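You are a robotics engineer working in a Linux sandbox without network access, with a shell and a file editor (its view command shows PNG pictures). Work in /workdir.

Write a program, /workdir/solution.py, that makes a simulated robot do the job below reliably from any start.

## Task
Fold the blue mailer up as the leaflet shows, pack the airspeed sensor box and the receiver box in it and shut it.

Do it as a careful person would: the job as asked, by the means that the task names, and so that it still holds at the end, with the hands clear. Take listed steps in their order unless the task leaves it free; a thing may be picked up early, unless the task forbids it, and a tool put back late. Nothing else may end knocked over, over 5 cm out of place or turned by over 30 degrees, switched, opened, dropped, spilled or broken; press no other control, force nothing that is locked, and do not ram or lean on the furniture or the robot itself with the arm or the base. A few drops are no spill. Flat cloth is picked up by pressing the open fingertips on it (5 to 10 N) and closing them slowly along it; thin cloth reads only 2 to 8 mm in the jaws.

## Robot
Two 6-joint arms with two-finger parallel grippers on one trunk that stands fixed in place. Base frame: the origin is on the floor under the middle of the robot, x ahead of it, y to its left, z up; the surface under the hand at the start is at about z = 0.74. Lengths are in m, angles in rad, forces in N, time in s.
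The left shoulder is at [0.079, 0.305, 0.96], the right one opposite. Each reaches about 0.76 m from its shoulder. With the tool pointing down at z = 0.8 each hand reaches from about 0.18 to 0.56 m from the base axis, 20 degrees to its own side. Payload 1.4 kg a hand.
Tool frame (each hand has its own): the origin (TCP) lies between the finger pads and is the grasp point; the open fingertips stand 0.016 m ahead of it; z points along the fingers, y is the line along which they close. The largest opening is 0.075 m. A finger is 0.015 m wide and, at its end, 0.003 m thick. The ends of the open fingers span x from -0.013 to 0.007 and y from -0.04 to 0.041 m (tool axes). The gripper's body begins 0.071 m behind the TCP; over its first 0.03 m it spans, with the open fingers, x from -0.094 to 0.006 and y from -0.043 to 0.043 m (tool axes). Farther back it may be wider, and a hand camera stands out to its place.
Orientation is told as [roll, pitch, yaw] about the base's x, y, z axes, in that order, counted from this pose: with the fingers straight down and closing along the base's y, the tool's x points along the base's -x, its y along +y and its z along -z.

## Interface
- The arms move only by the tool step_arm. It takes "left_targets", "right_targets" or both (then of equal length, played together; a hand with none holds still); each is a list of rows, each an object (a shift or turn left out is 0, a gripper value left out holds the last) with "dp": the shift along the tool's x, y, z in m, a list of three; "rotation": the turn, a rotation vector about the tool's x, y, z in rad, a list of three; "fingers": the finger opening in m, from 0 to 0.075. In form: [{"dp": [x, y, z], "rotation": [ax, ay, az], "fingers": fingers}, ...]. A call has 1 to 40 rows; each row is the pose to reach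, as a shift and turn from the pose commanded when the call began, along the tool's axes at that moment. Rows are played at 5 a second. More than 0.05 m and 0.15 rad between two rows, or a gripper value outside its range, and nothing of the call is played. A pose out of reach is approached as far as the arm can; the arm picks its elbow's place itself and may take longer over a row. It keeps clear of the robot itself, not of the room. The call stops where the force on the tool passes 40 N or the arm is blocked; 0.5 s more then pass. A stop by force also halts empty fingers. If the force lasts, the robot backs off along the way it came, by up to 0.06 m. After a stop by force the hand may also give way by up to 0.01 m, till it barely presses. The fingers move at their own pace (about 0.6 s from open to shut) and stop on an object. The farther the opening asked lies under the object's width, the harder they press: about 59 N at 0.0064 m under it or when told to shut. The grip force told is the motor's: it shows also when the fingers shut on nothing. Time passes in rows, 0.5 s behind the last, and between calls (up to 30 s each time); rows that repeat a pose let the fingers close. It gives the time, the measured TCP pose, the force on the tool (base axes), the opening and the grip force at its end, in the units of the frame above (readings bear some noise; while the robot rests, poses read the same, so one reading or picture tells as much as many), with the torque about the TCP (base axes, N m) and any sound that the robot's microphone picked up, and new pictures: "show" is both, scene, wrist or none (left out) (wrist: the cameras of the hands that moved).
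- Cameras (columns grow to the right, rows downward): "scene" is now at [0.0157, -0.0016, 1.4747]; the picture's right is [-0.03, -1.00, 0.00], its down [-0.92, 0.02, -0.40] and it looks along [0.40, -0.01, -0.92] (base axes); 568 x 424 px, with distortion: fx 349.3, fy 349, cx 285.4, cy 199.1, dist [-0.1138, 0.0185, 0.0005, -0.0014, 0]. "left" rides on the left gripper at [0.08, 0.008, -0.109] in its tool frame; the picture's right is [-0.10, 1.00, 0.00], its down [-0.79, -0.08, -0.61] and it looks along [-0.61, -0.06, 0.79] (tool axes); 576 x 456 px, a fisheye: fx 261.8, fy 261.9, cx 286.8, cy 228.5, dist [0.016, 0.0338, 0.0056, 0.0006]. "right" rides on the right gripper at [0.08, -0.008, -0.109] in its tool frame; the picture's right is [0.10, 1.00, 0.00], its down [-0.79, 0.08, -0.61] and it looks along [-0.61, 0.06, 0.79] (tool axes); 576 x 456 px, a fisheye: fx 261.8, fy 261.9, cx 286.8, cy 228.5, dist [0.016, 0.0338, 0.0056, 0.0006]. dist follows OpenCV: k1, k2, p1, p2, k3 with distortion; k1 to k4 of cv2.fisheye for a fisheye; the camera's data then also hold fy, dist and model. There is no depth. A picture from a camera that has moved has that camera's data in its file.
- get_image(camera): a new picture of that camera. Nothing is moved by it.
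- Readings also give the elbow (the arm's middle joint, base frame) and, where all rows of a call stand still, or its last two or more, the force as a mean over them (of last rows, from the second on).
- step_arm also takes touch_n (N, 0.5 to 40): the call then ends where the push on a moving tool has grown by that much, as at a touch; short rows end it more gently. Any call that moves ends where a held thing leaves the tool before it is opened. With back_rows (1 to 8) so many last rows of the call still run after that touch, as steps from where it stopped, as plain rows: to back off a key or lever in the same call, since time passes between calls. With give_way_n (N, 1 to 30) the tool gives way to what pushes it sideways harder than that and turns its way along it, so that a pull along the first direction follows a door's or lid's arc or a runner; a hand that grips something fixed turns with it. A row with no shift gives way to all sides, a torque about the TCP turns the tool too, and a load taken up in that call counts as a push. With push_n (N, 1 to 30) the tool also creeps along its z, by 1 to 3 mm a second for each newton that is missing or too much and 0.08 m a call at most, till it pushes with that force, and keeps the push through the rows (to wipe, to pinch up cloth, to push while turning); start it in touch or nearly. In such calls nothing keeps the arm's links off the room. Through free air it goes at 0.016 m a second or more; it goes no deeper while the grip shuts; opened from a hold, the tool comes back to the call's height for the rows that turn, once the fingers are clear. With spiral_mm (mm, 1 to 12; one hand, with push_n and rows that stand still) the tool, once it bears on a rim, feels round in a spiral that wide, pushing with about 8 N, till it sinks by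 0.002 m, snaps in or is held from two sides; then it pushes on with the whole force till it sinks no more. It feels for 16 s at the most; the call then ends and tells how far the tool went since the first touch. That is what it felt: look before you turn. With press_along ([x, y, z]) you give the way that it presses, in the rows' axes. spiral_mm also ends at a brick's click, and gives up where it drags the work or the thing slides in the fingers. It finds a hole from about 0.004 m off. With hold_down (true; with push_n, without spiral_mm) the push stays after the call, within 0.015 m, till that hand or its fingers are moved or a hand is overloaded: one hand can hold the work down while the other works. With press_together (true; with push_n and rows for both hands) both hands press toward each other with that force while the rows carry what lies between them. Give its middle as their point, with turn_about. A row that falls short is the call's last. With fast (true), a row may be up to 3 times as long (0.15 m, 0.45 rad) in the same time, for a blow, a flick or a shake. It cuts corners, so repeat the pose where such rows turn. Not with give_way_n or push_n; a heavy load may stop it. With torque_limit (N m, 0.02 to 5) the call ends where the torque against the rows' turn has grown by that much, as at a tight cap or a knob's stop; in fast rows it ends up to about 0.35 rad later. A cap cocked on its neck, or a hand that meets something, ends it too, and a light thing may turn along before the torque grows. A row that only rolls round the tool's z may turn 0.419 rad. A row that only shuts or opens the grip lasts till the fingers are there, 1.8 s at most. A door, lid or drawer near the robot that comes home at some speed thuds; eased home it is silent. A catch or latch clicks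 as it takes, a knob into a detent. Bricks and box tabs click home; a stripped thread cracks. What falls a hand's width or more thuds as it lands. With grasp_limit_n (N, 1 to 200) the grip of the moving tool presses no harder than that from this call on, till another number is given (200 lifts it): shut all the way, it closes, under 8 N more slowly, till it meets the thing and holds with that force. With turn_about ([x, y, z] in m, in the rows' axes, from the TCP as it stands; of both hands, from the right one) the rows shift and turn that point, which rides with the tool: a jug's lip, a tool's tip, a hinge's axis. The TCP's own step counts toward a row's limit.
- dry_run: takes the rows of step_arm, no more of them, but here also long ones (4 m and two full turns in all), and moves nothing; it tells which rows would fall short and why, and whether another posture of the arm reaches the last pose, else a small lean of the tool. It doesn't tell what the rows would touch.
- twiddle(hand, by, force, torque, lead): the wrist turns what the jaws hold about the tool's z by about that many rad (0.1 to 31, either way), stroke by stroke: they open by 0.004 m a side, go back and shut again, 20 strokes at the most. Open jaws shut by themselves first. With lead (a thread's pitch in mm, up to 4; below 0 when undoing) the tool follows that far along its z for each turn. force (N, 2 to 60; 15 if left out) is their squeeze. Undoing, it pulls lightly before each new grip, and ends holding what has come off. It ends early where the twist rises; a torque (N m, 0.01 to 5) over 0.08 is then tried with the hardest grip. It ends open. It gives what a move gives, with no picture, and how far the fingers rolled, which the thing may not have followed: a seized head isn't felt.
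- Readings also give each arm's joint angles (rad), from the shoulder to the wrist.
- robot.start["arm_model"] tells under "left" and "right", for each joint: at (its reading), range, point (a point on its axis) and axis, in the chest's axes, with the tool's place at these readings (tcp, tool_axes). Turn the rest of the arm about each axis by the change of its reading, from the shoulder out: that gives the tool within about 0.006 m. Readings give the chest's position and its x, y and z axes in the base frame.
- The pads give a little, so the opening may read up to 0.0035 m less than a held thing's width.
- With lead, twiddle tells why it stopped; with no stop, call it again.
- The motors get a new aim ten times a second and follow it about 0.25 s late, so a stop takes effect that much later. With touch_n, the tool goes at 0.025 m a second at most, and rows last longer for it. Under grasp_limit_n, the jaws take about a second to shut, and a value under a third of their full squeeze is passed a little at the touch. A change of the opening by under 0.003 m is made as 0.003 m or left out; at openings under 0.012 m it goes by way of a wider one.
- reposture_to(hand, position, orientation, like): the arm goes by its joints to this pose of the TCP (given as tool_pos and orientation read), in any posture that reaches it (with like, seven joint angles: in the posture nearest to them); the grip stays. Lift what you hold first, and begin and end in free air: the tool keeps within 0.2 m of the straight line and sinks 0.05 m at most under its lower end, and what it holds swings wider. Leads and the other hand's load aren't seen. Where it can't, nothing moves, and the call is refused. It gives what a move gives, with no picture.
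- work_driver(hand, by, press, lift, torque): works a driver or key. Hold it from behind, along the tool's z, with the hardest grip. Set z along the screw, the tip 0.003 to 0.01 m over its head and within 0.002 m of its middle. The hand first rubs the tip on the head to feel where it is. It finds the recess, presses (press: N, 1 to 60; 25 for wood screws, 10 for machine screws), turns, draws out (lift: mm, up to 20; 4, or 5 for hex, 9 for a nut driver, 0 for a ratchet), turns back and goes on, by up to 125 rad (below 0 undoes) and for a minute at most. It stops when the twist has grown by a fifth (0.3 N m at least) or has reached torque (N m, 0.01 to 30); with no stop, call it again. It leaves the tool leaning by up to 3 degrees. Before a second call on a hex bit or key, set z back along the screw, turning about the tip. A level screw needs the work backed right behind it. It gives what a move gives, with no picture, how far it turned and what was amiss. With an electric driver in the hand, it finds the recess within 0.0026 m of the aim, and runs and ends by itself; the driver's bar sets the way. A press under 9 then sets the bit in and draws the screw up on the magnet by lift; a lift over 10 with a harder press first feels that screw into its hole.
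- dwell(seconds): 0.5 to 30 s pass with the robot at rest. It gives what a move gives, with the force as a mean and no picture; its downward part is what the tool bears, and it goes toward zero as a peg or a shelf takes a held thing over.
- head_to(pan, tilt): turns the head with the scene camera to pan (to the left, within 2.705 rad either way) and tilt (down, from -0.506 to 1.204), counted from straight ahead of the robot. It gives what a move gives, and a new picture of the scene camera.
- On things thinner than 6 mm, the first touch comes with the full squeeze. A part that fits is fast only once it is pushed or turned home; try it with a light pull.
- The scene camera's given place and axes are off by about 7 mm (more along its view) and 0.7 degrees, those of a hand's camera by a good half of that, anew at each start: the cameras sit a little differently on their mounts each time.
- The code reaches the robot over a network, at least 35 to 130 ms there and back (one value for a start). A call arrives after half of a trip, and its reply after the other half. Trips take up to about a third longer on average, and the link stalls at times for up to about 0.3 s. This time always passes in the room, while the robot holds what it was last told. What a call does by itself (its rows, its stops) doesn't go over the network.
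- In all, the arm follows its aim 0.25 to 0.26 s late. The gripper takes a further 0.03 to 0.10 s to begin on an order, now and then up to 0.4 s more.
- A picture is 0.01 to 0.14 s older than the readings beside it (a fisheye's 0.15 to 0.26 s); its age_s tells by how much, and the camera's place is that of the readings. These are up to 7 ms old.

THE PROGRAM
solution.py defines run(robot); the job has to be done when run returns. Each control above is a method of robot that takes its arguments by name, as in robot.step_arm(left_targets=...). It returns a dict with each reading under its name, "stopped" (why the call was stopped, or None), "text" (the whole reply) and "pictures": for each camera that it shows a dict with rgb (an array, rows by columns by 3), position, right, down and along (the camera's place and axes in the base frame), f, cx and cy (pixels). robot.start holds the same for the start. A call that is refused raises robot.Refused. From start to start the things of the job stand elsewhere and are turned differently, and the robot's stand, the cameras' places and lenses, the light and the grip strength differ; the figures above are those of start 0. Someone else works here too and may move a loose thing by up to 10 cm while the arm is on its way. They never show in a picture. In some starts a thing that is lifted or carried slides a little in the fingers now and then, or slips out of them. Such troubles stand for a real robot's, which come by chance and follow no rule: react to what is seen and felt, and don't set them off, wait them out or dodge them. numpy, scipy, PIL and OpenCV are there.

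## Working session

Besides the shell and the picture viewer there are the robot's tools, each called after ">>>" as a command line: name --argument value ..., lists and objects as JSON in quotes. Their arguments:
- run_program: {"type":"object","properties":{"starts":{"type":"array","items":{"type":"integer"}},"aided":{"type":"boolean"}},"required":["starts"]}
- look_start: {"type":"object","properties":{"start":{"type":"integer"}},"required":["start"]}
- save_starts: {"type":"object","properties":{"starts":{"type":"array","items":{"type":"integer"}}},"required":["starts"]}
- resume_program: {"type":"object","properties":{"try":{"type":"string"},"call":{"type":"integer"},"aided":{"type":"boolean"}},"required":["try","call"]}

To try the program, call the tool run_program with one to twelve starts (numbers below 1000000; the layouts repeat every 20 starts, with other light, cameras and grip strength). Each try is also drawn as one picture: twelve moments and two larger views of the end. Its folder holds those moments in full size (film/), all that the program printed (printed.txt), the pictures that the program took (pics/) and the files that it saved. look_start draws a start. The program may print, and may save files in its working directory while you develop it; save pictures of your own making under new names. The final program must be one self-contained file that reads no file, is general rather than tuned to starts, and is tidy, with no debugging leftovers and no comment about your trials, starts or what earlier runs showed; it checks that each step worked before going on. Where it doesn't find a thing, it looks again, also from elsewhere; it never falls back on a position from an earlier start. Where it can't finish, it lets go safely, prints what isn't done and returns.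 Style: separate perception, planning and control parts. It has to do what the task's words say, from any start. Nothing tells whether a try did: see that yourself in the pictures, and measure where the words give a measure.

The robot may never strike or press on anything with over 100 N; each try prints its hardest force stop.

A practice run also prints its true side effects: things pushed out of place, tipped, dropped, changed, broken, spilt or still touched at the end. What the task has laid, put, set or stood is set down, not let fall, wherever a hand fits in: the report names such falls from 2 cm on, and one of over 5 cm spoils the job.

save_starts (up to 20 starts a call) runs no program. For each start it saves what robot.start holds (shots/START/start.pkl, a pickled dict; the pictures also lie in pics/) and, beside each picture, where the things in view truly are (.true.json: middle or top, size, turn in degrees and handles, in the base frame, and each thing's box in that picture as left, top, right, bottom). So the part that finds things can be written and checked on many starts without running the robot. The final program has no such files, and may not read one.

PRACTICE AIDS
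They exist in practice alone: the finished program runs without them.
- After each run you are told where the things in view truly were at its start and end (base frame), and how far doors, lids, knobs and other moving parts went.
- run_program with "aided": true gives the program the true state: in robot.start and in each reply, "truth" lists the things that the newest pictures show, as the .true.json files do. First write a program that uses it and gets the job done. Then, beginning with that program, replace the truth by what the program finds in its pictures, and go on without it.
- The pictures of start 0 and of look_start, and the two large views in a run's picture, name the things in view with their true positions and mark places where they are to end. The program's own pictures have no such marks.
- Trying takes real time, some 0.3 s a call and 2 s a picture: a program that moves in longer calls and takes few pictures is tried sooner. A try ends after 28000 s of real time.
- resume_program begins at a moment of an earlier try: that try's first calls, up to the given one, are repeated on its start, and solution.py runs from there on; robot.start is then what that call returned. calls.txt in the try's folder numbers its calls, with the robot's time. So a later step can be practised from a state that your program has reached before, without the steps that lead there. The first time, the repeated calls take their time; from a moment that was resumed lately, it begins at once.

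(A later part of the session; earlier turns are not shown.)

```bash
cd /workdir; cat src/p6_job.py | sed -n 1,380p
```

```text
# ----------------------------------------------------------------------------------------
# The job: moves that the steps are made of
# ----------------------------------------------------------------------------------------

def named(hand, **angles):
    """Angles or ranges by crease, with the side panels taken on that hand's side."""
    return {name if name in PANELS else f"{hand} {name.replace('_', ' ')}": value for name, value in angles.items()}


class Bench:
    """Keeps track of the mailer and the boxes, and moves the hands among them."""

    def __init__(self, robot):
        self.arms = Arms(robot)
        self.items = [Item("airspeed sensor box", "white", vec(76, 48, 19)), Item("receiver box", "yellow", vec(64, 42, 18))]
        self.mailer = self.clear = None
        self.holder = None      # the hand that presses the mailer down, while one does
        self.grip = None        # where the wing is pinched, while it is
        self.doubts = {}        # creases that may have moved since the last look, and their ranges

    # Moving

    def placed(self, hand, aims):
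        return [each.for_hand(hand).moved(self.mailer.pose) for each in aims]

    def move(self, hand, *aims, **options):
        """Plays aims that were planned in the mailer frame."""
        self.arms.play({hand: self.placed(hand, aims)}, **options)

    def lift(self, hand, height):
        here = self.arms[hand].aim
        self.arms.play({hand: [here.shifted(0, 0, 0), here.shifted(0, 0, height)]}, stride=25, rest=0)

    def withdraw(self, *hands, lookout=LOOKOUT):
        """From free air to the places that the mailer is looked at from."""
        x, y, yaw = self.mailer.place
        stand = flat_frame(np.clip(x, 390, 450), np.clip(y, -130, 130), np.clip(yaw, -10, 10))
        goals = {hand: lookout.for_hand(hand).moved(stand) for hand in hands}
        try:
            self.arms.play({hand: [goal] for hand, goal in goals.items()}, rest=3)
        except Trouble:
            if lookout is not LOOKOUT:
                raise
            for hand, goal in goals.items():
                self.arms[hand].skip_to(goal)
        for hand in hands:
            if self.arms[hand].adrift:
                self.arms.resync(hand)

    def back_off(self, hand):
        """Lets go and draws the fingers out of wherever they are."""
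        arm = self.arms[hand]
        self.grip = None
        if arm.opening - arm.aim.opening > 30:
            with suppress(Trouble):
                self.arms.play({hand: arm.aim.shifted(0, 0, GRASP_HEIGHT + CARD - arm.aim.point[2]).landing()}, stride=15)
        if arm.opening < 70:
            with suppress(Trouble):
                here = arm.aim.shifted(*arm.miss).opened(min(arm.opening + 20, 75) if arm.opening > 1 else 0)
                self.arms.play({hand: [here]}, rest=4, grasp_limit_n=200)
        if arm.aim.point[2] < 135 or arm.opening < 70:
            for _ in range(2):
                with suppress(Trouble):
                    self.arms.play({hand: [arm.aim.backed(45)]}, stride=20, rest=0)
            with suppress(Trouble):
                self.lift(hand, max(110 - arm.aim.point[2], 0))

    def hold(self, hand, press):
        """Presses the mailer down with one hand, whose wrist comes down well before the standing lid's edge."""
        over = press.shifted(-15, 0, 60 if self.mailer["front"] < 20 else 100)
        if self.wings_in():
            self.move(hand, over.shifted(-30, 0, 10), rest=0)
        self.hover(hand, over)
        self.holder = hand
        self.move(hand, press.shifted(-15, 0, 28), press.shifted(0, 0, 22), rest=0)
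        self.move(hand, *replace(press, point=press.point + 2 * Z).landing(), rest=2)
        if abs(self.arms[hand].miss[2]) > 10:
            raise Trouble("the finger that holds the mailer has not come down in its place")

    def let_go(self, height=105):
        hand, self.holder = self.holder, None
        self.lift(hand, height)
        if self.wings_in():
            self.arms.play({hand: [self.arms[hand].aim.shifted(-45, 0, 5)]}, rest=0)

    def is_flat(self):
        return self.mailer["back"] < 15

    def sides_up(self):
        return all(self.mailer[hand + " outer"] > 80 for hand in HANDS)

    def wings_in(self):
        return self.mailer["left wing"] + self.mailer["right wing"] > 60

    # Looking

    def views(self, hands=HANDS):
        return [View(self.arms, hand, self.arms.picture(hand)) for hand in hands]

    def expect(self, hand, **changes):
        """Notes where creases should now stand: the likeliest angle, the least and the most."""
        changes = named(hand, **changes)
        self.mailer = self.mailer.folded({name: angles[0] for name, angles in changes.items()})
        self.doubts.update({name: angles[1:] for name, angles in changes.items()})

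    def look(self, views):
        """Updates the mailer and returns how far it is from where it was."""
        before, lift = self.mailer.place, 0.2 if self.grip is None else 2
        swaying = ("lid", "left wing", "right wing") if self.sides_up() else ()
        ranges = {**{name: self.mailer[name] + vec(-4.5, 4.5) for name in swaying}, **self.doubts}
        found, share = follow_mailer(views, self.mailer, ranges, lift)
        if share < 0.35:
            found, share = search_mailer(views, self.mailer, ranges, lift)
        if share < 0.3:
            raise Trouble("the mailer is not to be made out")
        shift = norm((found.place - before) * [1, 1, 2])
        if len(views) == 1 and shift < 6:
            found = replace(found, place=(found.place + before) / 2)
        self.mailer, self.doubts = found, {}
        return shift

    def glance(self, hand, most=30):
        """Makes sure with one camera that the mailer is about where it was."""
        shift = self.look(self.views([hand]))
        if shift > most:
            raise Trouble("the mailer has moved")
        return shift

    def hover(self, hand, *aims):
        """Brings a hand over its work, following the mailer if that has shifted a little."""
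        for _ in range(3):
            self.move(hand, *aims, rest=3)
            if self.glance(hand) < 8:
                return
            aims = aims[-1:]
        raise Trouble("the mailer does not keep its place")

    def look_round(self):
        """Views from the lookouts and from elsewhere."""
        views = []
        for lookout in OTHER_LOOKOUTS:
            with suppress(Trouble):
                self.withdraw(*HANDS, lookout=lookout)
                views += self.views()
        self.withdraw(*HANDS)
        return views + self.views()

    def take_stock(self):
        """Brings both hands clear and finds out how things stand."""
        if self.holder:
            self.withdraw(OTHER[self.holder])
            self.let_go()
        views = []
        if not self.is_flat():
            self.withdraw(*HANDS)
            with suppress(Trouble):
                self.withdraw(*HANDS, lookout=SIDE_LOOKOUT)
                views = self.views()
        self.withdraw(*HANDS)
        views += self.views()
        try:
            self.look(views)
        except Trouble:
            self.look(self.look_round())
        lost = [item for item in self.items if not item.packed and (item.place is None or has_left(views, item))]
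        if lost:
            views = self.look_round()
        for item in lost:
            if not self.sight_packed(item, views):
                with suppress(Trouble):
                    item.place = find_item(views, item, self.clear, self.mailer)

    # The boxes

    def sight(self, item, hand):
        """Finds a box near a hand and returns how far it is, along and across, from where it was thought to be."""
        before, item.place = item.place, None
        item.place = find_item(self.views([hand]), item, TABLE.around(before, 130) & self.clear, least=0.35)
        return abs(apply(inv(flat_frame(*before)), [*item.place[:2], 0])[:2])

    def sight_packed(self, item, views):
        item.place = find_packed(views, item, self.mailer)
        item.packed = item.place is not None
        return item.packed

    def pick(self, item):
        """Takes a box and returns the hand that holds it."""
        hand = choose_hand(self.arms, item.place)
        if not hand:
            raise Trouble(f"the {item} is out of reach")
        arm = self.arms[hand]
        if not self.is_flat():
            self.move(hand, beside_mailer(item.place[0] - self.mailer.place[0]).opened(75), rest=0)
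        self.arms.play({hand: [grasp(hand, item.place, 75).opened(75)]}, rest=3)
        if norm(self.sight(item, hand)) > 25:
            raise Trouble(f"the {item} has moved")
        jaws = grasp(hand, item.place, GRASP_HEIGHT).opened(item.size[1] + 20)
        self.arms.play({hand: [jaws.shifted(0, 0, 30), *jaws.landing()]}, rest=2)
        if arm.miss[2] > 7 or any(self.sight(item, hand) > (17, 10)):
            raise Trouble(f"the {item} is not between the fingers")
        self.arms.play({hand: [jaws.opened(0)]}, rest=4, grasp_limit_n=20)
        self.check_grip(hand, item)
        return hand

    def check_grip(self, hand, item):
        if min(abs(self.arms[hand].opening - item.size[1:])) > 6:
            item.place = None
            raise Trouble(f"the {item} is not in the jaws")

    def carry(self, hand, item, way):
        """Takes the held box straight up and along a way."""
        here = self.arms[hand].aim
        item.place = None
        self.arms.play({hand: [here.shifted(0, 0, way[0].point[2] - here.point[2]), *way]}, stride=22, rest=3, holding=True)
        self.check_grip(hand, item)

    def lower(self, hand, item, jaws):
        """Lowers the held box till it rests."""
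        arm, aims = self.arms[hand], jaws.pushing(0, 0, -1).landing()
        self.arms.play({hand: aims[:2]}, stride=20, rest=3, holding=True)
        if norm(arm.miss) > 20:
            raise Trouble(f"the {item} does not go down")
        if arm.miss[2] < 5:
            self.arms.play({hand: aims[2:]}, stride=20, rest=2, holding=True)
        self.check_grip(hand, item)

    def release(self, hand, clearance):
        arm = self.arms[hand]
        self.arms.play({hand: [arm.aim.shifted(0, 0, arm.miss[2]).opened(arm.opening + clearance)]}, rest=2, grasp_limit_n=200)
        self.lift(hand, 100)

    def set_down(self, hand, item, spot, way=()):
        """Carries the held box along a way to a spot on the table and leaves it there."""
        jaws = grasp(hand, spot, GRASP_HEIGHT)
        self.carry(hand, item, [*way, jaws.shifted(0, 0, 24)])
        self.lower(hand, item, jaws)
        self.release(hand, 20)
        item.place = spot
        self.leave_box(hand)

    def leave_box(self, hand):
        if not self.is_flat():
            self.move(hand, beside_mailer(-20).opened(75), rest=0)


# ----------------------------------------------------------------------------------------
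# The job: its steps and their order
# ----------------------------------------------------------------------------------------

MOST_TRIES = 4


class Job(Bench):
    """Does whatever the state of the mailer and the boxes calls for next."""

    def __init__(self, robot):
        super().__init__(robot)
        self.flat_place = self.work_place = None
        self.latched = []       # the sides whose tabs have clicked home
        self.strained = set()   # the walls that have been pulled askew by their ears
        self.tries = Counter()

    # Getting ready

    def survey(self):
        """Finds everything on the table and calibrates the arms on the flat blank."""
        views = []
        for pose in SURVEY:
            self.arms.play({hand: [pose.for_hand(hand)] for hand in HANDS}, rest=3)
            views += self.views()
        for hand in HANDS:
            own = [view for view in views if view.arm is self.arms[hand]]
            fit_colours(own)
            fit_mount(own)
        blank, share = find_blank(views)
        for arm in self.arms.arm.values():
            if share < 0.7:
                arm.calibrate(0 * arm.errors)
            arm.restate()
        if share < 0.7:
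            raise Trouble("the blank is not to be made out")
        for item in self.items:
            item.place = find_item(views, item)
        self.mailer, self.clear = blank, find_clear_table(views, blank, self.items)
        self.flat_place, self.work_place = choose_places(self.clear)
        self.feel_table()

    def press_blank(self, goal):
        """Sets a fingertip of each hand on the flat blank and returns their ways to a place."""
        paths = {hand: [each.for_hand(hand) for each in dragging(self.mailer.place * flip, goal * flip, self.is_flat())]
                 for hand, flip in zip(HANDS, (vec(1, 1, 1), vec(1, -1, -1)))}
        self.arms.play({hand: [path[0].shifted(0, 0, 50)] for hand, path in paths.items()}, rest=0)
        self.arms.play({hand: path[0].pushing(0, 0, -6).landing() for hand, path in paths.items()}, rest=2)
        return paths

    def feel_table(self):
        """Takes the fingertips' height from a touch."""
        paths = self.press_blank(self.mailer.place)
        for arm in self.arms.arm.values():
            arm.sag += np.clip(arm.miss[2] - 1.2, -5, 5)
            arm.calibrate(arm.errors)
            arm.restate()
        self.arms.play({hand: [path[0].shifted(0, 0, 70)] for hand, path in paths.items()}, rest=0)

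    def set_aside(self, item):
        spot = self.better_spot(item)
        self.set_down(self.pick(item), item, spot)

    def drag_mailer(self):
        goal = self.right_place()
        self.arms.play({hand: path + [path[-1], path[-1].pushing(0, 0, -3), path[-1].shifted(0, 0, 10), path[-1].shifted(0, 0, 70)]
                        for hand, path in self.press_blank(goal).items()}, rest=0)
        self.mailer = replace(self.mailer, place=self.mailer.place + 0.85 * (goal - self.mailer.place))

    def shift_mailer(self):
        """Slides the mailer back to its place by its front wall."""
        jaws = astride_front_wall(self.mailer["front"])
        hand = HANDS[int(self.mailer.place[1] < 4 * self.mailer.place[2])]
        self.withdraw(OTHER[hand], lookout=OTHER_LOOKOUTS[-1])
        self.hover(hand, jaws.backed(75).shifted(-20, 40, 0).opened(45), jaws.backed(60).opened(45))
        self.move(hand, jaws.opened(45), stride=20)
        self.move(hand, jaws, rest=4)
        self.mailer = replace(self.mailer, place=self.work_place)
        self.move(hand, jaws.pushing(0, 0, -0.5), stride=12, rest=3, holding=True)
        self.move(hand, jaws.opened(30), rest=3)
        self.move(hand, jaws.opened(30).backed(70), rest=0)

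    # The back and front walls

    def pry(self, hand, pry):
        self.hover(hand, pry.hover().shifted(0, 0, 40), pry.hover())
        self.move(hand, *pry.touch(), rest=0)
        _, out, height = self.arms[hand].miss @ self.mailer.pose[:3, :3] * [1, SIGN[hand], 1]
        self.move(hand, *pry.lift(out, height), rest=3)

    def pry_wing(self):
        self.hold("right", HOLD_LID)
        self.pry("left", PRY_WING)
        self.expect("left", wing=(11, -3, 35))

    def take_wing(self):
        """Pinches the lid's left wing."""
        back, lid, wing = (self.mailer[name] for name in ("back", "lid", "left wing"))
        if back < 15:
            self.hover("left", scooping_wing(147, 50))
            self.move("left", *scooping_wing(144, 1, 0.5).landing(), rest=0)
            self.move("left", scooping_wing(119, 1, 0.5), stride=10)
            self.move("left", on_wing(0, 42, 119, -1, 4, 24, 12), on_wing(0, 42, 109, -1, 14, 24, 12), stride=8)
            self.move("left", on_wing(0, 42, z=7, opening=14), on_wing(0, 42), stride=4, rest=4)
        else:
            jaws = on_wing(back, wing, opening=45, lid=lid)
            self.move("left", aim(20, 220, 130, 0, 40, 0, 45), jaws.backed(65), jaws, stride=20)
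            self.move("left", jaws.opened(0), rest=4)
        if not 1.2 < self.arms["left"].opening < 4:
            raise Trouble("the wing is not in the jaws")
        self.grip = GRIP_X + self.arms["left"].miss @ self.mailer.pose[:3, 0] + 3

    def raise_back_wall(self):
        """Lifts the back wall by the wing, and slides the mailer by it to where it is folded."""
        back = self.mailer["back"]
        self.hold("right", HOLD_FLAT_FLOOR)
        self.take_wing()
        self.expect("left", back=(60, 0, 85), lid=(12, -5, 30), wing=(15, -5, 40))
        path = [angles for angles in ((10, 36), (22, 30), (34, 25), (47, 21), (60, 17)) if angles[0] > back] + [(72, 15)]
        self.move("left", *(carrying_wing(self.grip, *angles) for angles in path), holding=True)
        self.move("left", carrying_wing(self.grip, 72, 15, 0), holding=True)
        self.let_go(80)
        goal = carrying_wing(self.grip, 72, 15, 0).shifted(16, 0, -4).pushing(1, 0, 0)
        self.arms.play({"left": [self.arms["left"].aim.pushing(0, 0, -1), goal.moved(flat_frame(*self.work_place + [8, 0, -4]))]},
                       stride=15, rest=2, holding=True)
        self.mailer = Mailer(self.work_place + [12, 0, 0], self.mailer.angles)

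    def tilt_floor(self):
        """Bends the front wall's crease by raising the floor while that wall is held on the table."""
        grip = self.grip
        self.hold("right", HOLD_FRONT_WALL)
        self.move("left", *(tilting(grip, *angles) for angles in (
            (0, 68, 15), (15, 62, 14), (30, 55, 12), (45, 45, 11), (60, 35, 10), (78, 22, 8))), holding=True)
```

```bash
cd /workdir; cat src/p6_job.py | sed -n 380,740p
```

```text
            (0, 68, 15), (15, 62, 14), (30, 55, 12), (45, 45, 11), (60, 35, 10), (78, 22, 8))), holding=True)
        self.move("left", *(tilting(grip, *angles) for angles in ((60, 35, 10), (45, 45, 11), (34, 50, 12))), holding=True)
        self.let_go(70)
        self.move("left", tilting(grip, 17, 58, 14), tilting(grip, 0, 64, 15).shifted(4, 0, -3), holding=True)
        self.expect("left", front=(34, 0, 50), back=(58, 45, 80), lid=(6, -5, 20))

    def fold_back_wall(self):
        self.raise_back_wall()
        if self.mailer["front"] < 20:
            self.tilt_floor()
        self.withdraw("right")
        self.glance("right", most=45)
        grip = self.grip
        self.hold("right", HOLD_SIDE_FLAP)
        path = ((70, 14, 0), (82, 12, 2), (95, 7, 5), (108, 2, 5), (120, -3, 5), (132, -5, 5))
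        ways = [self.mailer.pose[:3, :3] @ turn(-back * Y) @ Z for back, _, _ in path]
        self.arms.track("left", self.placed("left", [carrying_wing(grip, back, wing, 1, down) for back, wing, down in path]),
                        3, [np.outer(way, way) for way in ways], holding=True)
        self.move("left", carrying_wing(grip, 143, -5, 1, 10), holding=True)
        self.arms.wait(30)
        last = carrying_wing(grip, 88, -3, 0)
        self.move("left", carrying_wing(grip, 122, -5, 0.5), carrying_wing(grip, 104, -5, 0.2), last, holding=True)
        self.move("left", last.opened(50), rest=3)
        self.grip = None
        self.move("left", last.opened(50).backed(45), aim(20, 200, 130, 0, 40, 0, 50), rest=0)
        self.expect("left", back=(84, 30, 95), lid=(0, -10, 45), wing=(2, -10, 25), front=(self.mailer["front"], 0, 90))

    def fold_front_wall(self, hand="right"):
        self.hold(OTHER[hand], HOLD_FLOOR_BACK)
        self.glance(hand, most=12)
        front = self.mailer["front"]
        start = at_front_edge(front, 18, gap=12)
        self.move(hand, aim(-110, 100, 100, 90, -10, 15), start.shifted(0, 0, 40), start)
        self.arms.track(hand, self.placed(hand, [
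            at_front_edge(front, 18), *(at_front_edge(angle, depth) for angle, depth in ((50, 15), (68, 12)) if angle > front + 5),
            on_front_wall(80, pitch=40), *map(on_front_wall, (92, 104, 116, 128, 138)), on_front_wall(142, 2.5)]), 4)
        self.arms.wait(30)
        self.move(hand, on_front_wall(120, 0.4), on_front_wall(95, 0.2), on_front_wall(70, 0))
        self.lift(hand, 60)
        self.expect(hand, front=(84, 0, 95), back=(self.mailer["back"], 55, 95))

    # The sides

    def fold_ears(self, hand):
        self.hold(OTHER[hand], HOLD_FLOOR)
        self.glance(hand, most=12)
        self.move(hand, BESIDE_EARS, rest=0)
        for wall in self.open_ears(hand):
            fold, leave = folding_ear(wall, self.mailer[wall])
            self.move(hand, *fold[:3], rest=2)
            self.move(hand, *fold[3:6], stride=12, rest=0)
            self.move(hand, *fold[6:], stride=12)
            self.arms.wait(25)
            self.move(hand, *leave, stride=20)
            self.expect(hand, **{wall: (75, 50, 95), wall + "_ear": (96, -10, 120)})
            self.strained.add(wall)
        self.move(hand, BESIDE_EARS, rest=0)

    def straighten_walls(self, hand):
        self.hold(OTHER[hand], HOLD_FLOOR)
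        self.glance(hand, most=12)
        self.move(hand, BESIDE_EARS, rest=0)
        for wall in self.leaning_walls():
            self.move(hand, *straightening(wall), stride=20)
            self.expect(hand, **{wall: (84, 50, 95)})
            self.strained.discard(wall)
        self.move(hand, BESIDE_EARS, rest=0)

    def fold_side(self, hand):
        """Raises a side's outer wall, rolls its inner wall over the ears and presses its tabs home."""
        self.hold(OTHER[hand], HOLD_FLOOR)
        self.glance(hand, most=12)
        for _ in range(3):
            if self.mailer[hand + " outer"] < 15 and self.bend(hand) < 8:
                self.pry(hand, PRY_SIDE)
                self.expect(hand, inner=(15, -3, 45), top=(2, 0, 6))
                self.glance(hand)
        self.arms.play({self.holder: [self.arms[self.holder].aim.pushing(0, 0, -13)]}, rest=0)
        stands = self.mailer[hand + " outer"] > 84
        if not stands:
            self.roll_side(hand)
        if self.latch_side(hand) or stands:
            self.latched.append(hand)
            self.mailer = self.mailer.folded(named(hand, top=80, inner=99, back_ear=90, front_ear=90))
            self.expect(hand, outer=(90, 40, 95))
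        else:
            self.expect(hand, outer=(48, -3, 95), top=(50, 0, 85), inner=(64, -3, 110))
        if len(self.latched) < 2:
            self.expect(hand, front=(88, 60, 95), back=(88, 60, 95))
        else:
            self.mailer = self.mailer.folded(dict(front=89.5, back=89.5))

    def roll_side(self, hand):
        outer, bend = self.mailer[hand + " outer"], self.bend(hand)
        if outer < 15:
            self.move(hand, scooping_side(240, 45), scooping_side(238, 8))
            self.move(hand, scooping_side(234, 1, 2), scooping_side(214, 1, 2), scooping_side(207, 10), under_side(20, 6, 18), stride=12)
            self.move(hand, *raising_side(20), stride=20)
        elif bend < 70:
            start = under_side(outer, 8, bend - 8)
            self.move(hand, start.shifted(0, 45, 30), start.shifted(0, 30, -5), start, *raising_side(outer), stride=20)
        else:
            start = round_side(outer, 18, bend - 18, 38)
            wide = start.shifted(0, 0, 10).opened(min(start.opening + 22, 75))
            self.move(hand, wide.backed(70), wide, start, round_side((outer + 87) / 2, 18, bend - 18, 38), stride=20)
        for step in rolling_side(bend - 15):
            self.move(hand, step, stride=20, rest=0)
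        self.move(hand, astride_side(30, 26, 83, 3), astride_side(17, 28, 82, 3), stride=10, rest=2)

    def latch_side(self, hand):
        """Squeezes a rolled side and pushes it down; tells whether its tabs clicked."""
        arm, clicks = self.arms[hand], self.arms.clicks
        astride = arm.aim.point[2] < 63
        self.arms.play({self.holder: [self.arms[self.holder].aim.shifted(0, 0, 7), *self.placed(self.holder, [OVER_FLOOR])],
                        hand: self.placed(hand, [astride_side(17, 40, 88, 3)]) if astride else [arm.aim]})
        if not astride:
            self.move(hand, astride_side(95, 40, 84), astride_side(17, 40, 84), stride=20)
        for pinch in (30, 200, 200):
            self.move(hand, astride_side(17, 0, 88), rest=9, grasp_limit_n=pinch)
            if arm.opening < 10.5:
                break
            self.move(hand, astride_side(14, 24, 84, 2), rest=3)
        for pinch in (5, 8, 6, 10, 5, 8):
            self.move(hand, astride_side(17, 14), astride_side(36, 14), stride=8, rest=2, grasp_limit_n=200)
            self.move(hand, astride_side(36, 0), rest=6)
            self.move(hand, astride_side(36, 0), rest=3, grasp_limit_n=pinch)
            height = 36
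            for down in range(2 * pinch - 2, 2 * pinch + 14, 3):
                self.move(hand, astride_side(height, 0, down=down), rest=2)
                height += arm.miss[2]
                if self.arms.clicks > clicks or height < 9:
                    break
            self.move(hand, astride_side(max(height, 9), 0), rest=1)
            if self.arms.clicks > clicks:
                break
        if self.arms.clicks == clicks:
            self.move(self.holder, *HOLD_FLOOR.landing()[-2:])
        self.move(hand, astride_side(arm.aim.point[2], 30), rest=3, grasp_limit_n=200)
        self.move(hand, astride_side(95, 30))
        return self.arms.clicks > clicks

    # Packing and shutting

    def fold_wing(self, hand):
        self.hold(OTHER[hand], HOLD_FLOOR_FRONT)
        self.glance(hand, most=12)
        near, rub, fold, leave = folding_wing(self.mailer[hand + " wing"])
        self.move(hand, *near)
        self.arms.track(hand, self.placed(hand, rub), 4, np.outer(X, X))
        self.move(hand, *fold)
        self.arms.wait(15)
        self.move(hand, *leave, rest=0)
        self.expect(hand, wing=(98, -5, 125), lid=(-2, -20, 20))

    def pack(self, item):
        """Sets a box in the mailer; if that is not where it was, the box goes back on the table."""
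        if item.place is None:
            raise Trouble(f"the {item} is not to be seen")
        passage, (entry, over, jaws) = beside_mailer(item.place[0] - self.mailer.place[0]), packing()
        side = hand = self.pick(item)
        for other in self.items:
            if other.packed:
                side = HANDS[int(apply(inv(self.mailer.pose), [*other.place[:2], 0])[1] > 0)]
        origin, way = item.place, self.placed(hand, [passage, entry])
        self.carry(hand, item, way)
        try:
            self.glance(hand)
            way += self.placed(side, over)
            self.carry(hand, item, way[2:])
            self.glance(hand, most=10)
            self.lower(hand, item, *self.placed(side, [jaws]))
            self.glance(hand, most=22)
        except Trouble:
            spot = self.free_spot(replace(item, place=origin), [fetch_zone(self.mailer.place) | fetch_zone(self.work_place)])
            self.set_down(hand, item, origin if spot is None else spot, way[::-1])
            raise
        self.release(hand, 8)
        views = self.views([hand])
        self.arms.play({hand: [self.arms[hand].aim.shifted(-70, 0, 15)]}, rest=0)
        self.look(views)
        self.sight_packed(item, views)

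    def fold_tuck(self):
        hand, tuck = self.lid_hand(), self.mailer["tuck"]
        jaws = on_tuck(tuck, self.mailer["lid"], 40)
        self.move(hand, aim(0, 170, 260, 90, 0, 45, 40), jaws.backed(60), jaws)
        self.move(hand, jaws.opened(0), rest=4)
        self.move(hand, *(on_tuck(angle, lid, down=4) for angle, lid in ((20, 2), (45, 5), (65, 8), (82, 9)) if angle > tuck))
        self.arms.wait(10)
        self.move(hand, on_tuck(50, 4, down=1))
        self.move(hand, on_tuck(50, 4, 40), rest=3)
        self.move(hand, on_tuck(50, 4, 40).backed(70), rest=0)
        self.expect(hand, tuck=(40, -5, 80), lid=(0, -15, 20))

    def shut_lid(self):
        hand, lid = self.lid_hand(), self.mailer["lid"]
        self.hold(OTHER[hand], HOLD_FRONT_EDGE)
        near, bend = bending_tuck(lid, self.mailer["tuck"])
        self.move(hand, *near)
        self.move(hand, *bend, stride=12, rest=1)
        if self.arms[hand].miss @ (X - Z) > 6:
            raise Trouble("the finger has slipped off the tuck flap")
        self.holder, leave = None, [HOLD_FRONT_EDGE.shifted(0, 0, 4), HOLD_FRONT_EDGE.shifted(-30, 60, 25)]
        self.arms.play({hand: self.placed(hand, shutting(lid)), OTHER[hand]: self.placed(OTHER[hand], leave)}, rest=3)
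        self.leave_lid(hand)

    def press_lid(self):
        hand = self.lid_hand()
        self.hover(hand, on_lid(self.mailer["lid"], 10, 60, gap=70))
        self.move(hand, on_lid(self.mailer["lid"], 10, 60, gap=8))
        self.move(hand, *PRESS_LID, PRESS_LID[-1].pushing(0, 0, -10), stride=8, rest=3)
        self.leave_lid(hand)

    def leave_lid(self, hand):
        if norm(self.arms[hand].miss) > 25:
            raise Trouble("the lid does not go down")
        self.move(hand, on_lid(90, 10, 60), on_lid(90, 10, 60, gap=60), rest=0)
        self.expect(hand, lid=(91, -8, 95), tuck=(88, 20, 110))

    def lid_hand(self):
        return HANDS[int(self.mailer.place[1] < 0)]

    # How things stand

    def right_place(self):
        """Where the next step needs the mailer."""
        if self.mailer["back"] < 62:
            return self.flat_place if self.is_flat() else self.flat_place + [35, 0, 0]
        item = next((item for item in self.items if not item.packed), None)
        if item and item.place is not None and self.wings_in() and (hand := choose_hand(self.arms, item.place)):
            room = room_to_grasp(hand, item, self.work_place)
            if min(room, room_to_grasp(hand, item, self.mailer.place)) < 0:
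                return self.work_place - np.clip(35 - room, 0, 110) * SIGN[hand] * Y
        return self.work_place

    def is_in_place(self):
        return (abs(self.mailer.place - self.right_place()) < ((9, 15, 4) if self.is_flat() else (14, 25, 7))).all()

    def is_handy(self, item):
        """Whether a box can be fetched with room to spare once the mailer is folded."""
        hand = choose_hand(self.arms, item.place, lean=3)
        return hand and room_to_grasp(hand, item, self.work_place) > 60

    def better_spot(self, item):
        """Where to set a box that is in the way or not handy; None if it may stay, or if there is no room."""
        if item.place is None or len(self.latched) == 2:
            return None
        needed = wanted = work_zone(self.work_place)
        if self.is_flat():
            needed = wanted = wanted | flat_zone(self.flat_place)
            if not self.is_in_place():
                needed = drag_zone(self.mailer.place, self.flat_place)
        zones = [needed | wanted | fetch_zone(self.work_place)]
        if (TABLE.cover([item.corners(item.place, margin=-5)]) & needed).any():
            zones += [needed | wanted, needed]
        elif not (self.is_flat() and self.is_in_place()) or self.is_handy(item):
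            return None
        return self.free_spot(item, zones)

    def free_spot(self, item, zones):
        """A place for a box outside the first of the zones that leaves room for it, or None."""
        others = [other.corners(other.place) for other in self.items if other.name != item.name and other.place is not None]
        clear = self.clear & ~TABLE.cover([*others, *self.mailer.faces()], 4)
        spots = (choose_spot(self.arms, item, clear, zone) for zone in zones)
        return next((spot for spot in spots if spot is not None), None)

    def open_ears(self, hand):
        flat_side = self.mailer[hand + " outer"] < 15
        return [wall for wall in ("back", "front") if flat_side and self.mailer[f"{hand} {wall} ear"] < 80]

    def leaning_walls(self):
        return [wall for wall in ("back", "front") if wall in self.strained or self.mailer[wall] < 80]

    def bend(self, hand):
        """How far a side's inner wall is turned against its outer wall."""
        return self.mailer[hand + " top"] + self.mailer[hand + " inner"]

    def open_steps(self):
        """The steps that are still needed, in their order, each with its arguments."""
        if self.mailer is None:
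            yield self.survey,
            return
        mailer = self.mailer
        self.latched = [hand for hand in self.latched if mailer[hand + " outer"] > 80]
        for item in self.items:
            if self.tries[self.title(self.set_aside, item)] < MOST_TRIES and self.better_spot(item) is not None:
                yield self.set_aside, item
        if not self.is_in_place() and mailer["lid"] < 60:
            yield self.drag_mailer if mailer["front"] < 62 else self.shift_mailer,
        if self.is_flat() and mailer["left wing"] < 7:
            yield self.pry_wing,
        if mailer["back"] < 62 or mailer["front"] < 20:
            yield self.fold_back_wall,
        if mailer["front"] < 62:
            yield self.fold_front_wall,
        for hand in HANDS[::-1]:
            if self.open_ears(hand):
                yield self.fold_ears, hand
        flat_sides = [hand for hand in HANDS if mailer[hand + " outer"] < 15]
        if self.leaning_walls() and flat_sides and self.tries[self.title(self.straighten_walls, flat_sides[0])] < 2:
            yield self.straighten_walls, flat_sides[0]
        for hand in HANDS:
            if hand not in self.latched:
                yield self.fold_side, hand
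        for hand in HANDS:
            if mailer[hand + " wing"] < 87 and not any(item.packed for item in self.items):
                yield self.fold_wing, hand
        for item in self.items:
            if not item.packed:
                yield self.pack, item
        if mailer["tuck"] < 30 and mailer["lid"] < 62:
            yield self.fold_tuck,
        if mailer["lid"] < 84:
            yield self.shut_lid if mailer["lid"] < 62 else self.press_lid,

    @staticmethod
    def title(step, *arguments):
        return " ".join([step.__name__.replace("_", " "), *(f"({each})" for each in arguments)])

    def attempt(self, step, *arguments):
        """Does a step, gets clear if it goes wrong, and looks at what came of it."""
        title = self.title(step, *arguments)
        self.tries[title] += 1
        if self.tries[title] > (2 * MOST_TRIES if step in (self.drag_mailer, self.shift_mailer) else MOST_TRIES):
            raise Trouble(f"{title} does not succeed")
        try:
            step(*arguments)
        except Trouble as trouble:
            print(f"{title}: {trouble}")
            for hand in HANDS:
                if hand != self.holder:
                    self.back_off(hand)
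            self.doubt_all()
        if self.mailer is not None:
            self.take_stock()

    def give_up(self, reason):
        for hand in HANDS:
            self.back_off(hand)
        print(f"Gave up: {reason}. Not done:", ", ".join(self.title(*step) for step in self.open_steps()))

    def doubt_all(self):
        """Any crease that is not locked may have moved."""
        if len(self.latched) < 2:
            self.doubts.update(front=(-3, 95), back=(-3, 95))
        self.doubts.update(lid=(-20, 95), tuck=(-5, 110))
        for hand in HANDS:
            self.doubts.update(named(hand, wing=(-8, 120)))
            if hand not in self.latched and self.mailer and self.mailer["front"] > 60:
                self.doubts.update(named(hand, back_ear=(-10, 120), front_ear=(-10, 120),
                                         outer=(-3, 95), top=(0, 85), inner=(-3, 110)))


def run(robot):
    job = Job(robot)
    try:
        while step := next(job.open_steps(), None):
            job.attempt(*step)
    except Exception as trouble:
        job.give_up(trouble)
```

>>> run_program --starts '[72,73,74,75,76,77,78,79,80,81,82,83]' --aided true

```text
start 72: the program ran to its end; ended at 1213 s after 584 calls; force stops 0; side effects: none; picture: runs/118_start72/film.png
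truly, at the start (base frame, m): blue mailer middle [0.314, -0.046, 0.741], turned -128.0 degrees; airspeed sensor box middle [0.536, 0.044, 0.749], turned 97.0 degrees; blue mailer inside top [0.317, -0.048, 0.743], turned -128.0 degrees; receiver box middle [0.479, -0.325, 0.749], turned -4.0 degrees; leading edge strip middle [0.367, 0.375, 0.765], turned 0.0 degrees; spruce stringer middle [0.367, 0.422, 0.758], turned 0.0 degrees; carbon tube middle [0.367, 0.462, 0.759], turned 0.0 degrees; strip holder middle [0.367, 0.38, 0.75], turned -90.0 degrees; trailing edge strip middle [0.367, 0.312, 0.76], turned 0.0 degrees; battery pack middle [0.357, -0.465, 0.75], turned -86.0 degrees; clamp bar middle [0.337, -0.615, 0.746], turned -90.0 degrees; autopilot middle [0.462, -0.465, 0.748], turned -180.0 degrees; blue mailer left front ear middle [0.316, 0.098, 0.741], turned to -0.0 degrees (shut 90.0, open 0.0); peg strip middle [0.337, -0.765, 0.749], turned -90.0 degrees; blue mailer left inner wall middle [0.433, 0.108, 0.741], turned to 0.0 degrees (shut 90.0, open 0.0); blue mailer left wall top middle [0.412, 0.081, 0.741], turned to 0.0 degrees (shut 90.0, open 0.0)
truly, at the end (base frame, m): blue mailer middle [0.4, -0.055, 0.741], turned -93.0 degrees; airspeed sensor box middle [0.534, 0.185, 0.749], turned -180.0 degrees; blue mailer inside top [0.404, -0.055, 0.743], turned -93.0 degrees; receiver box middle [0.502, -0.324, 0.749], turned 1.0 degrees; blue mailer left inner wall middle [0.406, 0.059, 0.801], turned to 82.6 degrees (shut 90.0, open 0.0); blue mailer left wall top middle [0.408, 0.087, 0.786], turned to 34.2 degrees (shut 90.0, open 0.0); blue mailer right front ear middle [0.36, -0.147, 0.774], turned to 79.9 degrees (shut 90.0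, open 0.0); blue mailer left front ear middle [0.37, 0.036, 0.774], turned to 90.7 degrees (shut 90.0, open 0.0); blue mailer left outer wall middle [0.406, 0.062, 0.762], turned to 41.2 degrees (shut 90.0, open 0.0); blue mailer right lid wing middle [0.468, -0.164, 0.859], turned to 0.1 degrees (shut 90.0, open 0.0); blue mailer left lid wing middle [0.479, 0.046, 0.859], turned to 1.4 degrees (shut 90.0, open 0.0); blue mailer right wall top middle [0.392, -0.215, 0.742], turned to 0.5 degrees (shut 90.0, open 0.0); blue mailer right inner wall middle [0.39, -0.249, 0.743], turned to 0.6 degrees (shut 90.0, open 0.0); blue mailer right outer wall middle [0.394, -0.18, 0.742], turned to 0.4 degrees (shut 90.0, open 0.0); blue mailer right back ear middle [0.431, -0.152, 0.774], turned to 77.0 degrees (shut 90.0, open 0.0); blue mailer left back ear middle [0.44, 0.033, 0.774], turned to 89.3 degrees (shut 90.0, open 0.0)
truly, parts that move: blue mailer left front ear turns from 90 (shut) to 0 (open) degrees: -0 at the start, -13.8 to 165 on the way, 90.7 at the end; blue mailer left inner wall turns from 90 (shut) to 0 (open) degrees: 0 at the start, 0 to 141.1 on the way, 82.6 at the end; blue mailer left wall top turns from 90 (shut) to 0 (open) degrees: 0 at the start, -33.8 to 61.2 on the way, 34.2 at the end; blue mailer right back ear turns from 90 (shut) to 0 (open) degrees: 0 at the start, -13.6 to 157 on the way, 77 at the end; blue mailer right outer wall turns from 90 (shut) to 0 (open) degrees: -0 at the start, -6.1 to 3.1 on the way, 0.4 at the end; blue mailer back wall turns from 90 (shut) to 0 (open) degrees: -0 at the start, -0 to 92.1 on the way, 83.4 at the end; blue mailer right lid wing turns from 90 (shut) to 0 (open) degrees: 0 at the start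, 0 to 0.1 on the way, 0.1 at the end; blue mailer right wall top turns from 90 (shut) to 0 (open) degrees: 0 at the start, -0.2 to 2.5 on the way, 0.5 at the end
survey @0 (316 -46 -37) 
set_aside white @36 (316 -47 -37) 
drag_mailer @49 (279 -16 -14) 
drag_mailer @55 (276 -33 -3) 
drag_mailer @61 (270 -47 3) 
set_aside yellow @67 (270 -47 3) 
pry_wing @80 (269 -48 3) lW=11
fold_back_wall @93 (410 -48 -0) lW=2 B=84 L=1 F=34
fold_front_wall @141 (412 -48 0) B=82 F=85
fold_ears right @169 (411 -47 0) B=73 F=77 rBE=94 rFE=98
fold_ears left @195 (412 -48 0) B=74 F=75 lBE=91 lFE=99
straighten_walls left @221 (413 -47 1) B=84 F=84
  look 310  TRUE lFE=90 rFE=80 EST rFE=97 lFE=98
fold_side left @239 (415 -42 0) B=84 F=83 lI=75 lP=35 lO=52
  look 381  TRUE lFE=90 rFE=80 EST rFE=97 lFE=98
fold_side left @310 (423 -36 -0) B=84 F=85 lI=82 lP=33 lO=52
  look 396  TRUE rFE=80 lFE=90 EST rFE=97 lFE=98
shift_mailer @381 (411 -47 1) 
  look 464  TRUE rBE=77 lFE=90 rFE=80 EST rBE=93 rFE=97 lFE=98
fold_side left @396 (422 -44 0) B=82 F=85 lI=82 lP=33 lO=52
  !! 486 ['stopped in row 4 (left hand): the held thing left the tool; the commanded pose is now the measured one']
  look 535  TRUE rBE=77 lFE=90 rFE=80 EST rBE=93 rFE=97 lFE=98
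fold_side left @464 (432 -37 -1) B=84 F=85 lI=82 lP=33 lO=52
  look 538  PLACE-ERR[ 0.3  6.5 -0.6] TRUE rFE=80 rBE=77 lFE=90 EST rBE=93 rFE=97 lFE=98
  look 550  TRUE rBE=77 rFE=80 lFE=90 EST rBE=93 rFE=97 lFE=98
shift_mailer @535 (409 -57 1) 
  look 567  TRUE rBE=77 lO=42 lFE=91 rFE=80 EST rBE=93 rFE=97 lFE=98 lO=52
straighten_walls right @550 (402 -56 -3) B=83
  look 584  TRUE rBE=77 lO=41 rFE=80 lFE=91 EST rBE=93 rFE=97 lFE=98 lO=52
straighten_walls right @567 (401 -56 -3) B=83
fold_side left @584 
FAILED 584 Trouble('fold side (left) does not succeed')

start 73: the program ran to its end; ended at 929 s after 442 calls; force stops 0; side effects: none; picture: runs/118_start73/film.png
truly, at the start (base frame, m): blue mailer middle [0.303, -0.125, 0.741], turned -67.0 degrees; airspeed sensor box middle [0.562, 0.166, 0.749], turned -163.0 degrees; blue mailer inside top [0.306, -0.123, 0.743], turned -67.0 degrees; receiver box middle [0.518, -0.35, 0.749], turned 142.0 degrees; carbon tube middle [0.367, 0.462, 0.759], turned 0.0 degrees; spruce stringer middle [0.367, 0.422, 0.758], turned 0.0 degrees; leading edge strip middle [0.367, 0.375, 0.765], turned 0.0 degrees; strip holder middle [0.367, 0.38, 0.75], turned -90.0 degrees; trailing edge strip middle [0.367, 0.312, 0.76], turned 0.0 degrees; battery pack middle [0.357, -0.465, 0.75], turned -86.0 degrees; clamp bar middle [0.337, -0.615, 0.746], turned -90.0 degrees; autopilot middle [0.462, -0.465, 0.748], turned -180.0 degrees; blue mailer right front ear middle [0.268, -0.265, 0.741], turned to -0.0 degrees (shut 90.0, open 0.0); blue mailer right inner wall middle [0.379, -0.304, 0.741], turned to 0.0 degrees (shut 90.0, open 0.0); peg strip middle [0.337, -0.765, 0.749], turned -90.0 degrees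; blue mailer right wall top middle [0.365, -0.272, 0.741], turned to 0.0 degrees (shut 90.0, open 0.0)
truly, at the end (base frame, m): blue mailer left wall top middle [0.416, 0.043, 0.805], turned to 80.3 degrees (shut 90.0, open 0.0); blue mailer right wall top middle [0.431, -0.136, 0.805], turned to 80.3 degrees (shut 90.0, open 0.0); blue mailer left outer wall middle [0.416, 0.047, 0.773], turned to 89.6 degrees (shut 90.0, open 0.0); blue mailer right outer wall middle [0.431, -0.14, 0.773], turned to 89.6 degrees (shut 90.0, open 0.0); blue mailer left inner wall middle [0.417, 0.04, 0.775], turned to 98.9 degrees (shut 90.0, open 0.0); blue mailer right inner wall middle [0.431, -0.133, 0.775], turned to 99.0 degrees (shut 90.0, open 0.0); blue mailer lid middle [0.424, -0.046, 0.802], turned to 91.2 degrees (shut 90.0, open 0.0); blue mailer front wall middle [0.367, -0.051, 0.773], turned to 89.2 degrees (shut 90.0, open 0.0); trailing edge strip middle [0.367, 0.312, 0.76], turned 0.0 degrees; battery pack middle [0.357, -0.465, 0.75], turned -86.0 degrees; leading edge strip middle [0.367, 0.375, 0.765], turned 0.0 degrees; autopilot middle [0.462, -0.465, 0.748], turned -180.0 degrees; strip holder middle [0.367, 0.38, 0.75], turned -90.0 degrees; spruce stringer middle [0.367, 0.422, 0.758], turned 0.0 degrees; antenna holder middle [0.552, -0.465, 0.75], turned -90.0 degrees; carbon tube middle [0.367, 0.462, 0.759], turned 0.0 degrees
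truly, parts that move: blue mailer right front ear turns from 90 (shut) to 0 (open) degrees: -0 at the start, -13 to 164.1 on the way, 89.5 at the end; blue mailer right inner wall turns from 90 (shut) to 0 (open) degrees: 0 at the start, 0 to 106.8 on the way, 99 at the end; blue mailer right wall top turns from 90 (shut) to 0 (open) degrees: 0 at the start, -0.2 to 98.9 on the way, 80.3 at the end; blue mailer right outer wall turns from 90 (shut) to 0 (open) degrees: -0 at the start, -6.6 to 90.5 on the way, 89.6 at the end; blue mailer back wall turns from 90 (shut) to 0 (open) degrees: -0 at the start, -0 to 91.2 on the way, 91.2 at the end; blue mailer front wall turns from 90 (shut) to 0 (open) degrees: 0 at the start, 0 to 141.2 on the way, 89.2 at the end; blue mailer right back ear turns from 90 (shut) to 0 (open) degrees: 0 at the start, -14.3 to 156.6 on the way, 89.5 at the end; blue mailer left inner wall turns from 90 (shut) to 0 (open) degrees: 0 at the start, 0 to 111.4 on the way, 98.9 at the end
survey @0 (302 -125 23) 
drag_mailer @36 (272 -63 15) 
drag_mailer @42 (269 -48 8) 
set_aside white @48 (268 -48 8) 
pry_wing @61 (268 -48 8) lW=10
fold_back_wall @74 (410 -47 3) lW=0 B=84 L=1 F=33
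fold_front_wall @122 (411 -47 4) B=84 F=85
fold_ears right @150 (411 -47 4) B=75 F=78 rBE=94 rFE=99
fold_ears left @176 (411 -48 4) B=74 F=75 lBE=92 lFE=97
straighten_walls left @202 (412 -47 4) B=84 F=85
fold_side left @220 (411 -46 3) B=89 F=87 lO=90
fold_side right @259 (411 -48 3) rO=90
fold_wing left @297 (412 -48 3) lW=98 L=-1
fold_wing right @322 (411 -48 3) L=-2 rW=99
pack (airspeed sensor box): the airspeed sensor box has moved
pack white @348 (412 -48 3) lW=98 L=-1 rW=99 T=-2
pack white @361 (412 -48 3) 
pack yellow @385 (412 -48 3) 
fold_tuck @409 (413 -48 4) L=4 T=40
  !! 431 ['stopped in row 10 (right hand): the held thing left the tool; the commanded pose is now the measured one']
shut_lid @423 (424 -46 5) L=91 T=101
DONE 442 t929

start 74: the program ran to its end; ended at 952 s after 448 calls; force stops 0; side effects: none; picture: runs/118_start74/film.png
truly, at the start (base frame, m): blue mailer middle [0.28, 0.036, 0.741], turned -59.0 degrees; airspeed sensor box middle [0.553, 0.279, 0.749], turned -20.0 degrees; blue mailer inside top [0.284, 0.038, 0.743], turned -59.0 degrees; receiver box middle [0.566, -0.058, 0.749], turned -102.0 degrees; battery pack middle [0.357, -0.365, 0.75], turned -86.0 degrees; clamp bar middle [0.337, -0.515, 0.746], turned -90.0 degrees; leading edge strip middle [0.367, 0.475, 0.765], turned 0.0 degrees; spruce stringer middle [0.367, 0.522, 0.758], turned 0.0 degrees; autopilot middle [0.462, -0.365, 0.748], turned -180.0 degrees; carbon tube middle [0.367, 0.562, 0.759], turned 0.0 degrees; strip holder middle [0.367, 0.48, 0.75], turned -90.0 degrees; trailing edge strip middle [0.367, 0.412, 0.76], turned 0.0 degrees; satellite antenna middle [0.552, -0.365, 0.773], turned -90.0 degrees; peg strip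 middle [0.337, -0.665, 0.749], turned -90.0 degrees; antenna holder middle [0.552, -0.365, 0.75], turned -90.0 degrees; blue mailer right inner wall middle [0.38, -0.13, 0.741], turned to 0.0 degrees (shut 90.0, open 0.0)
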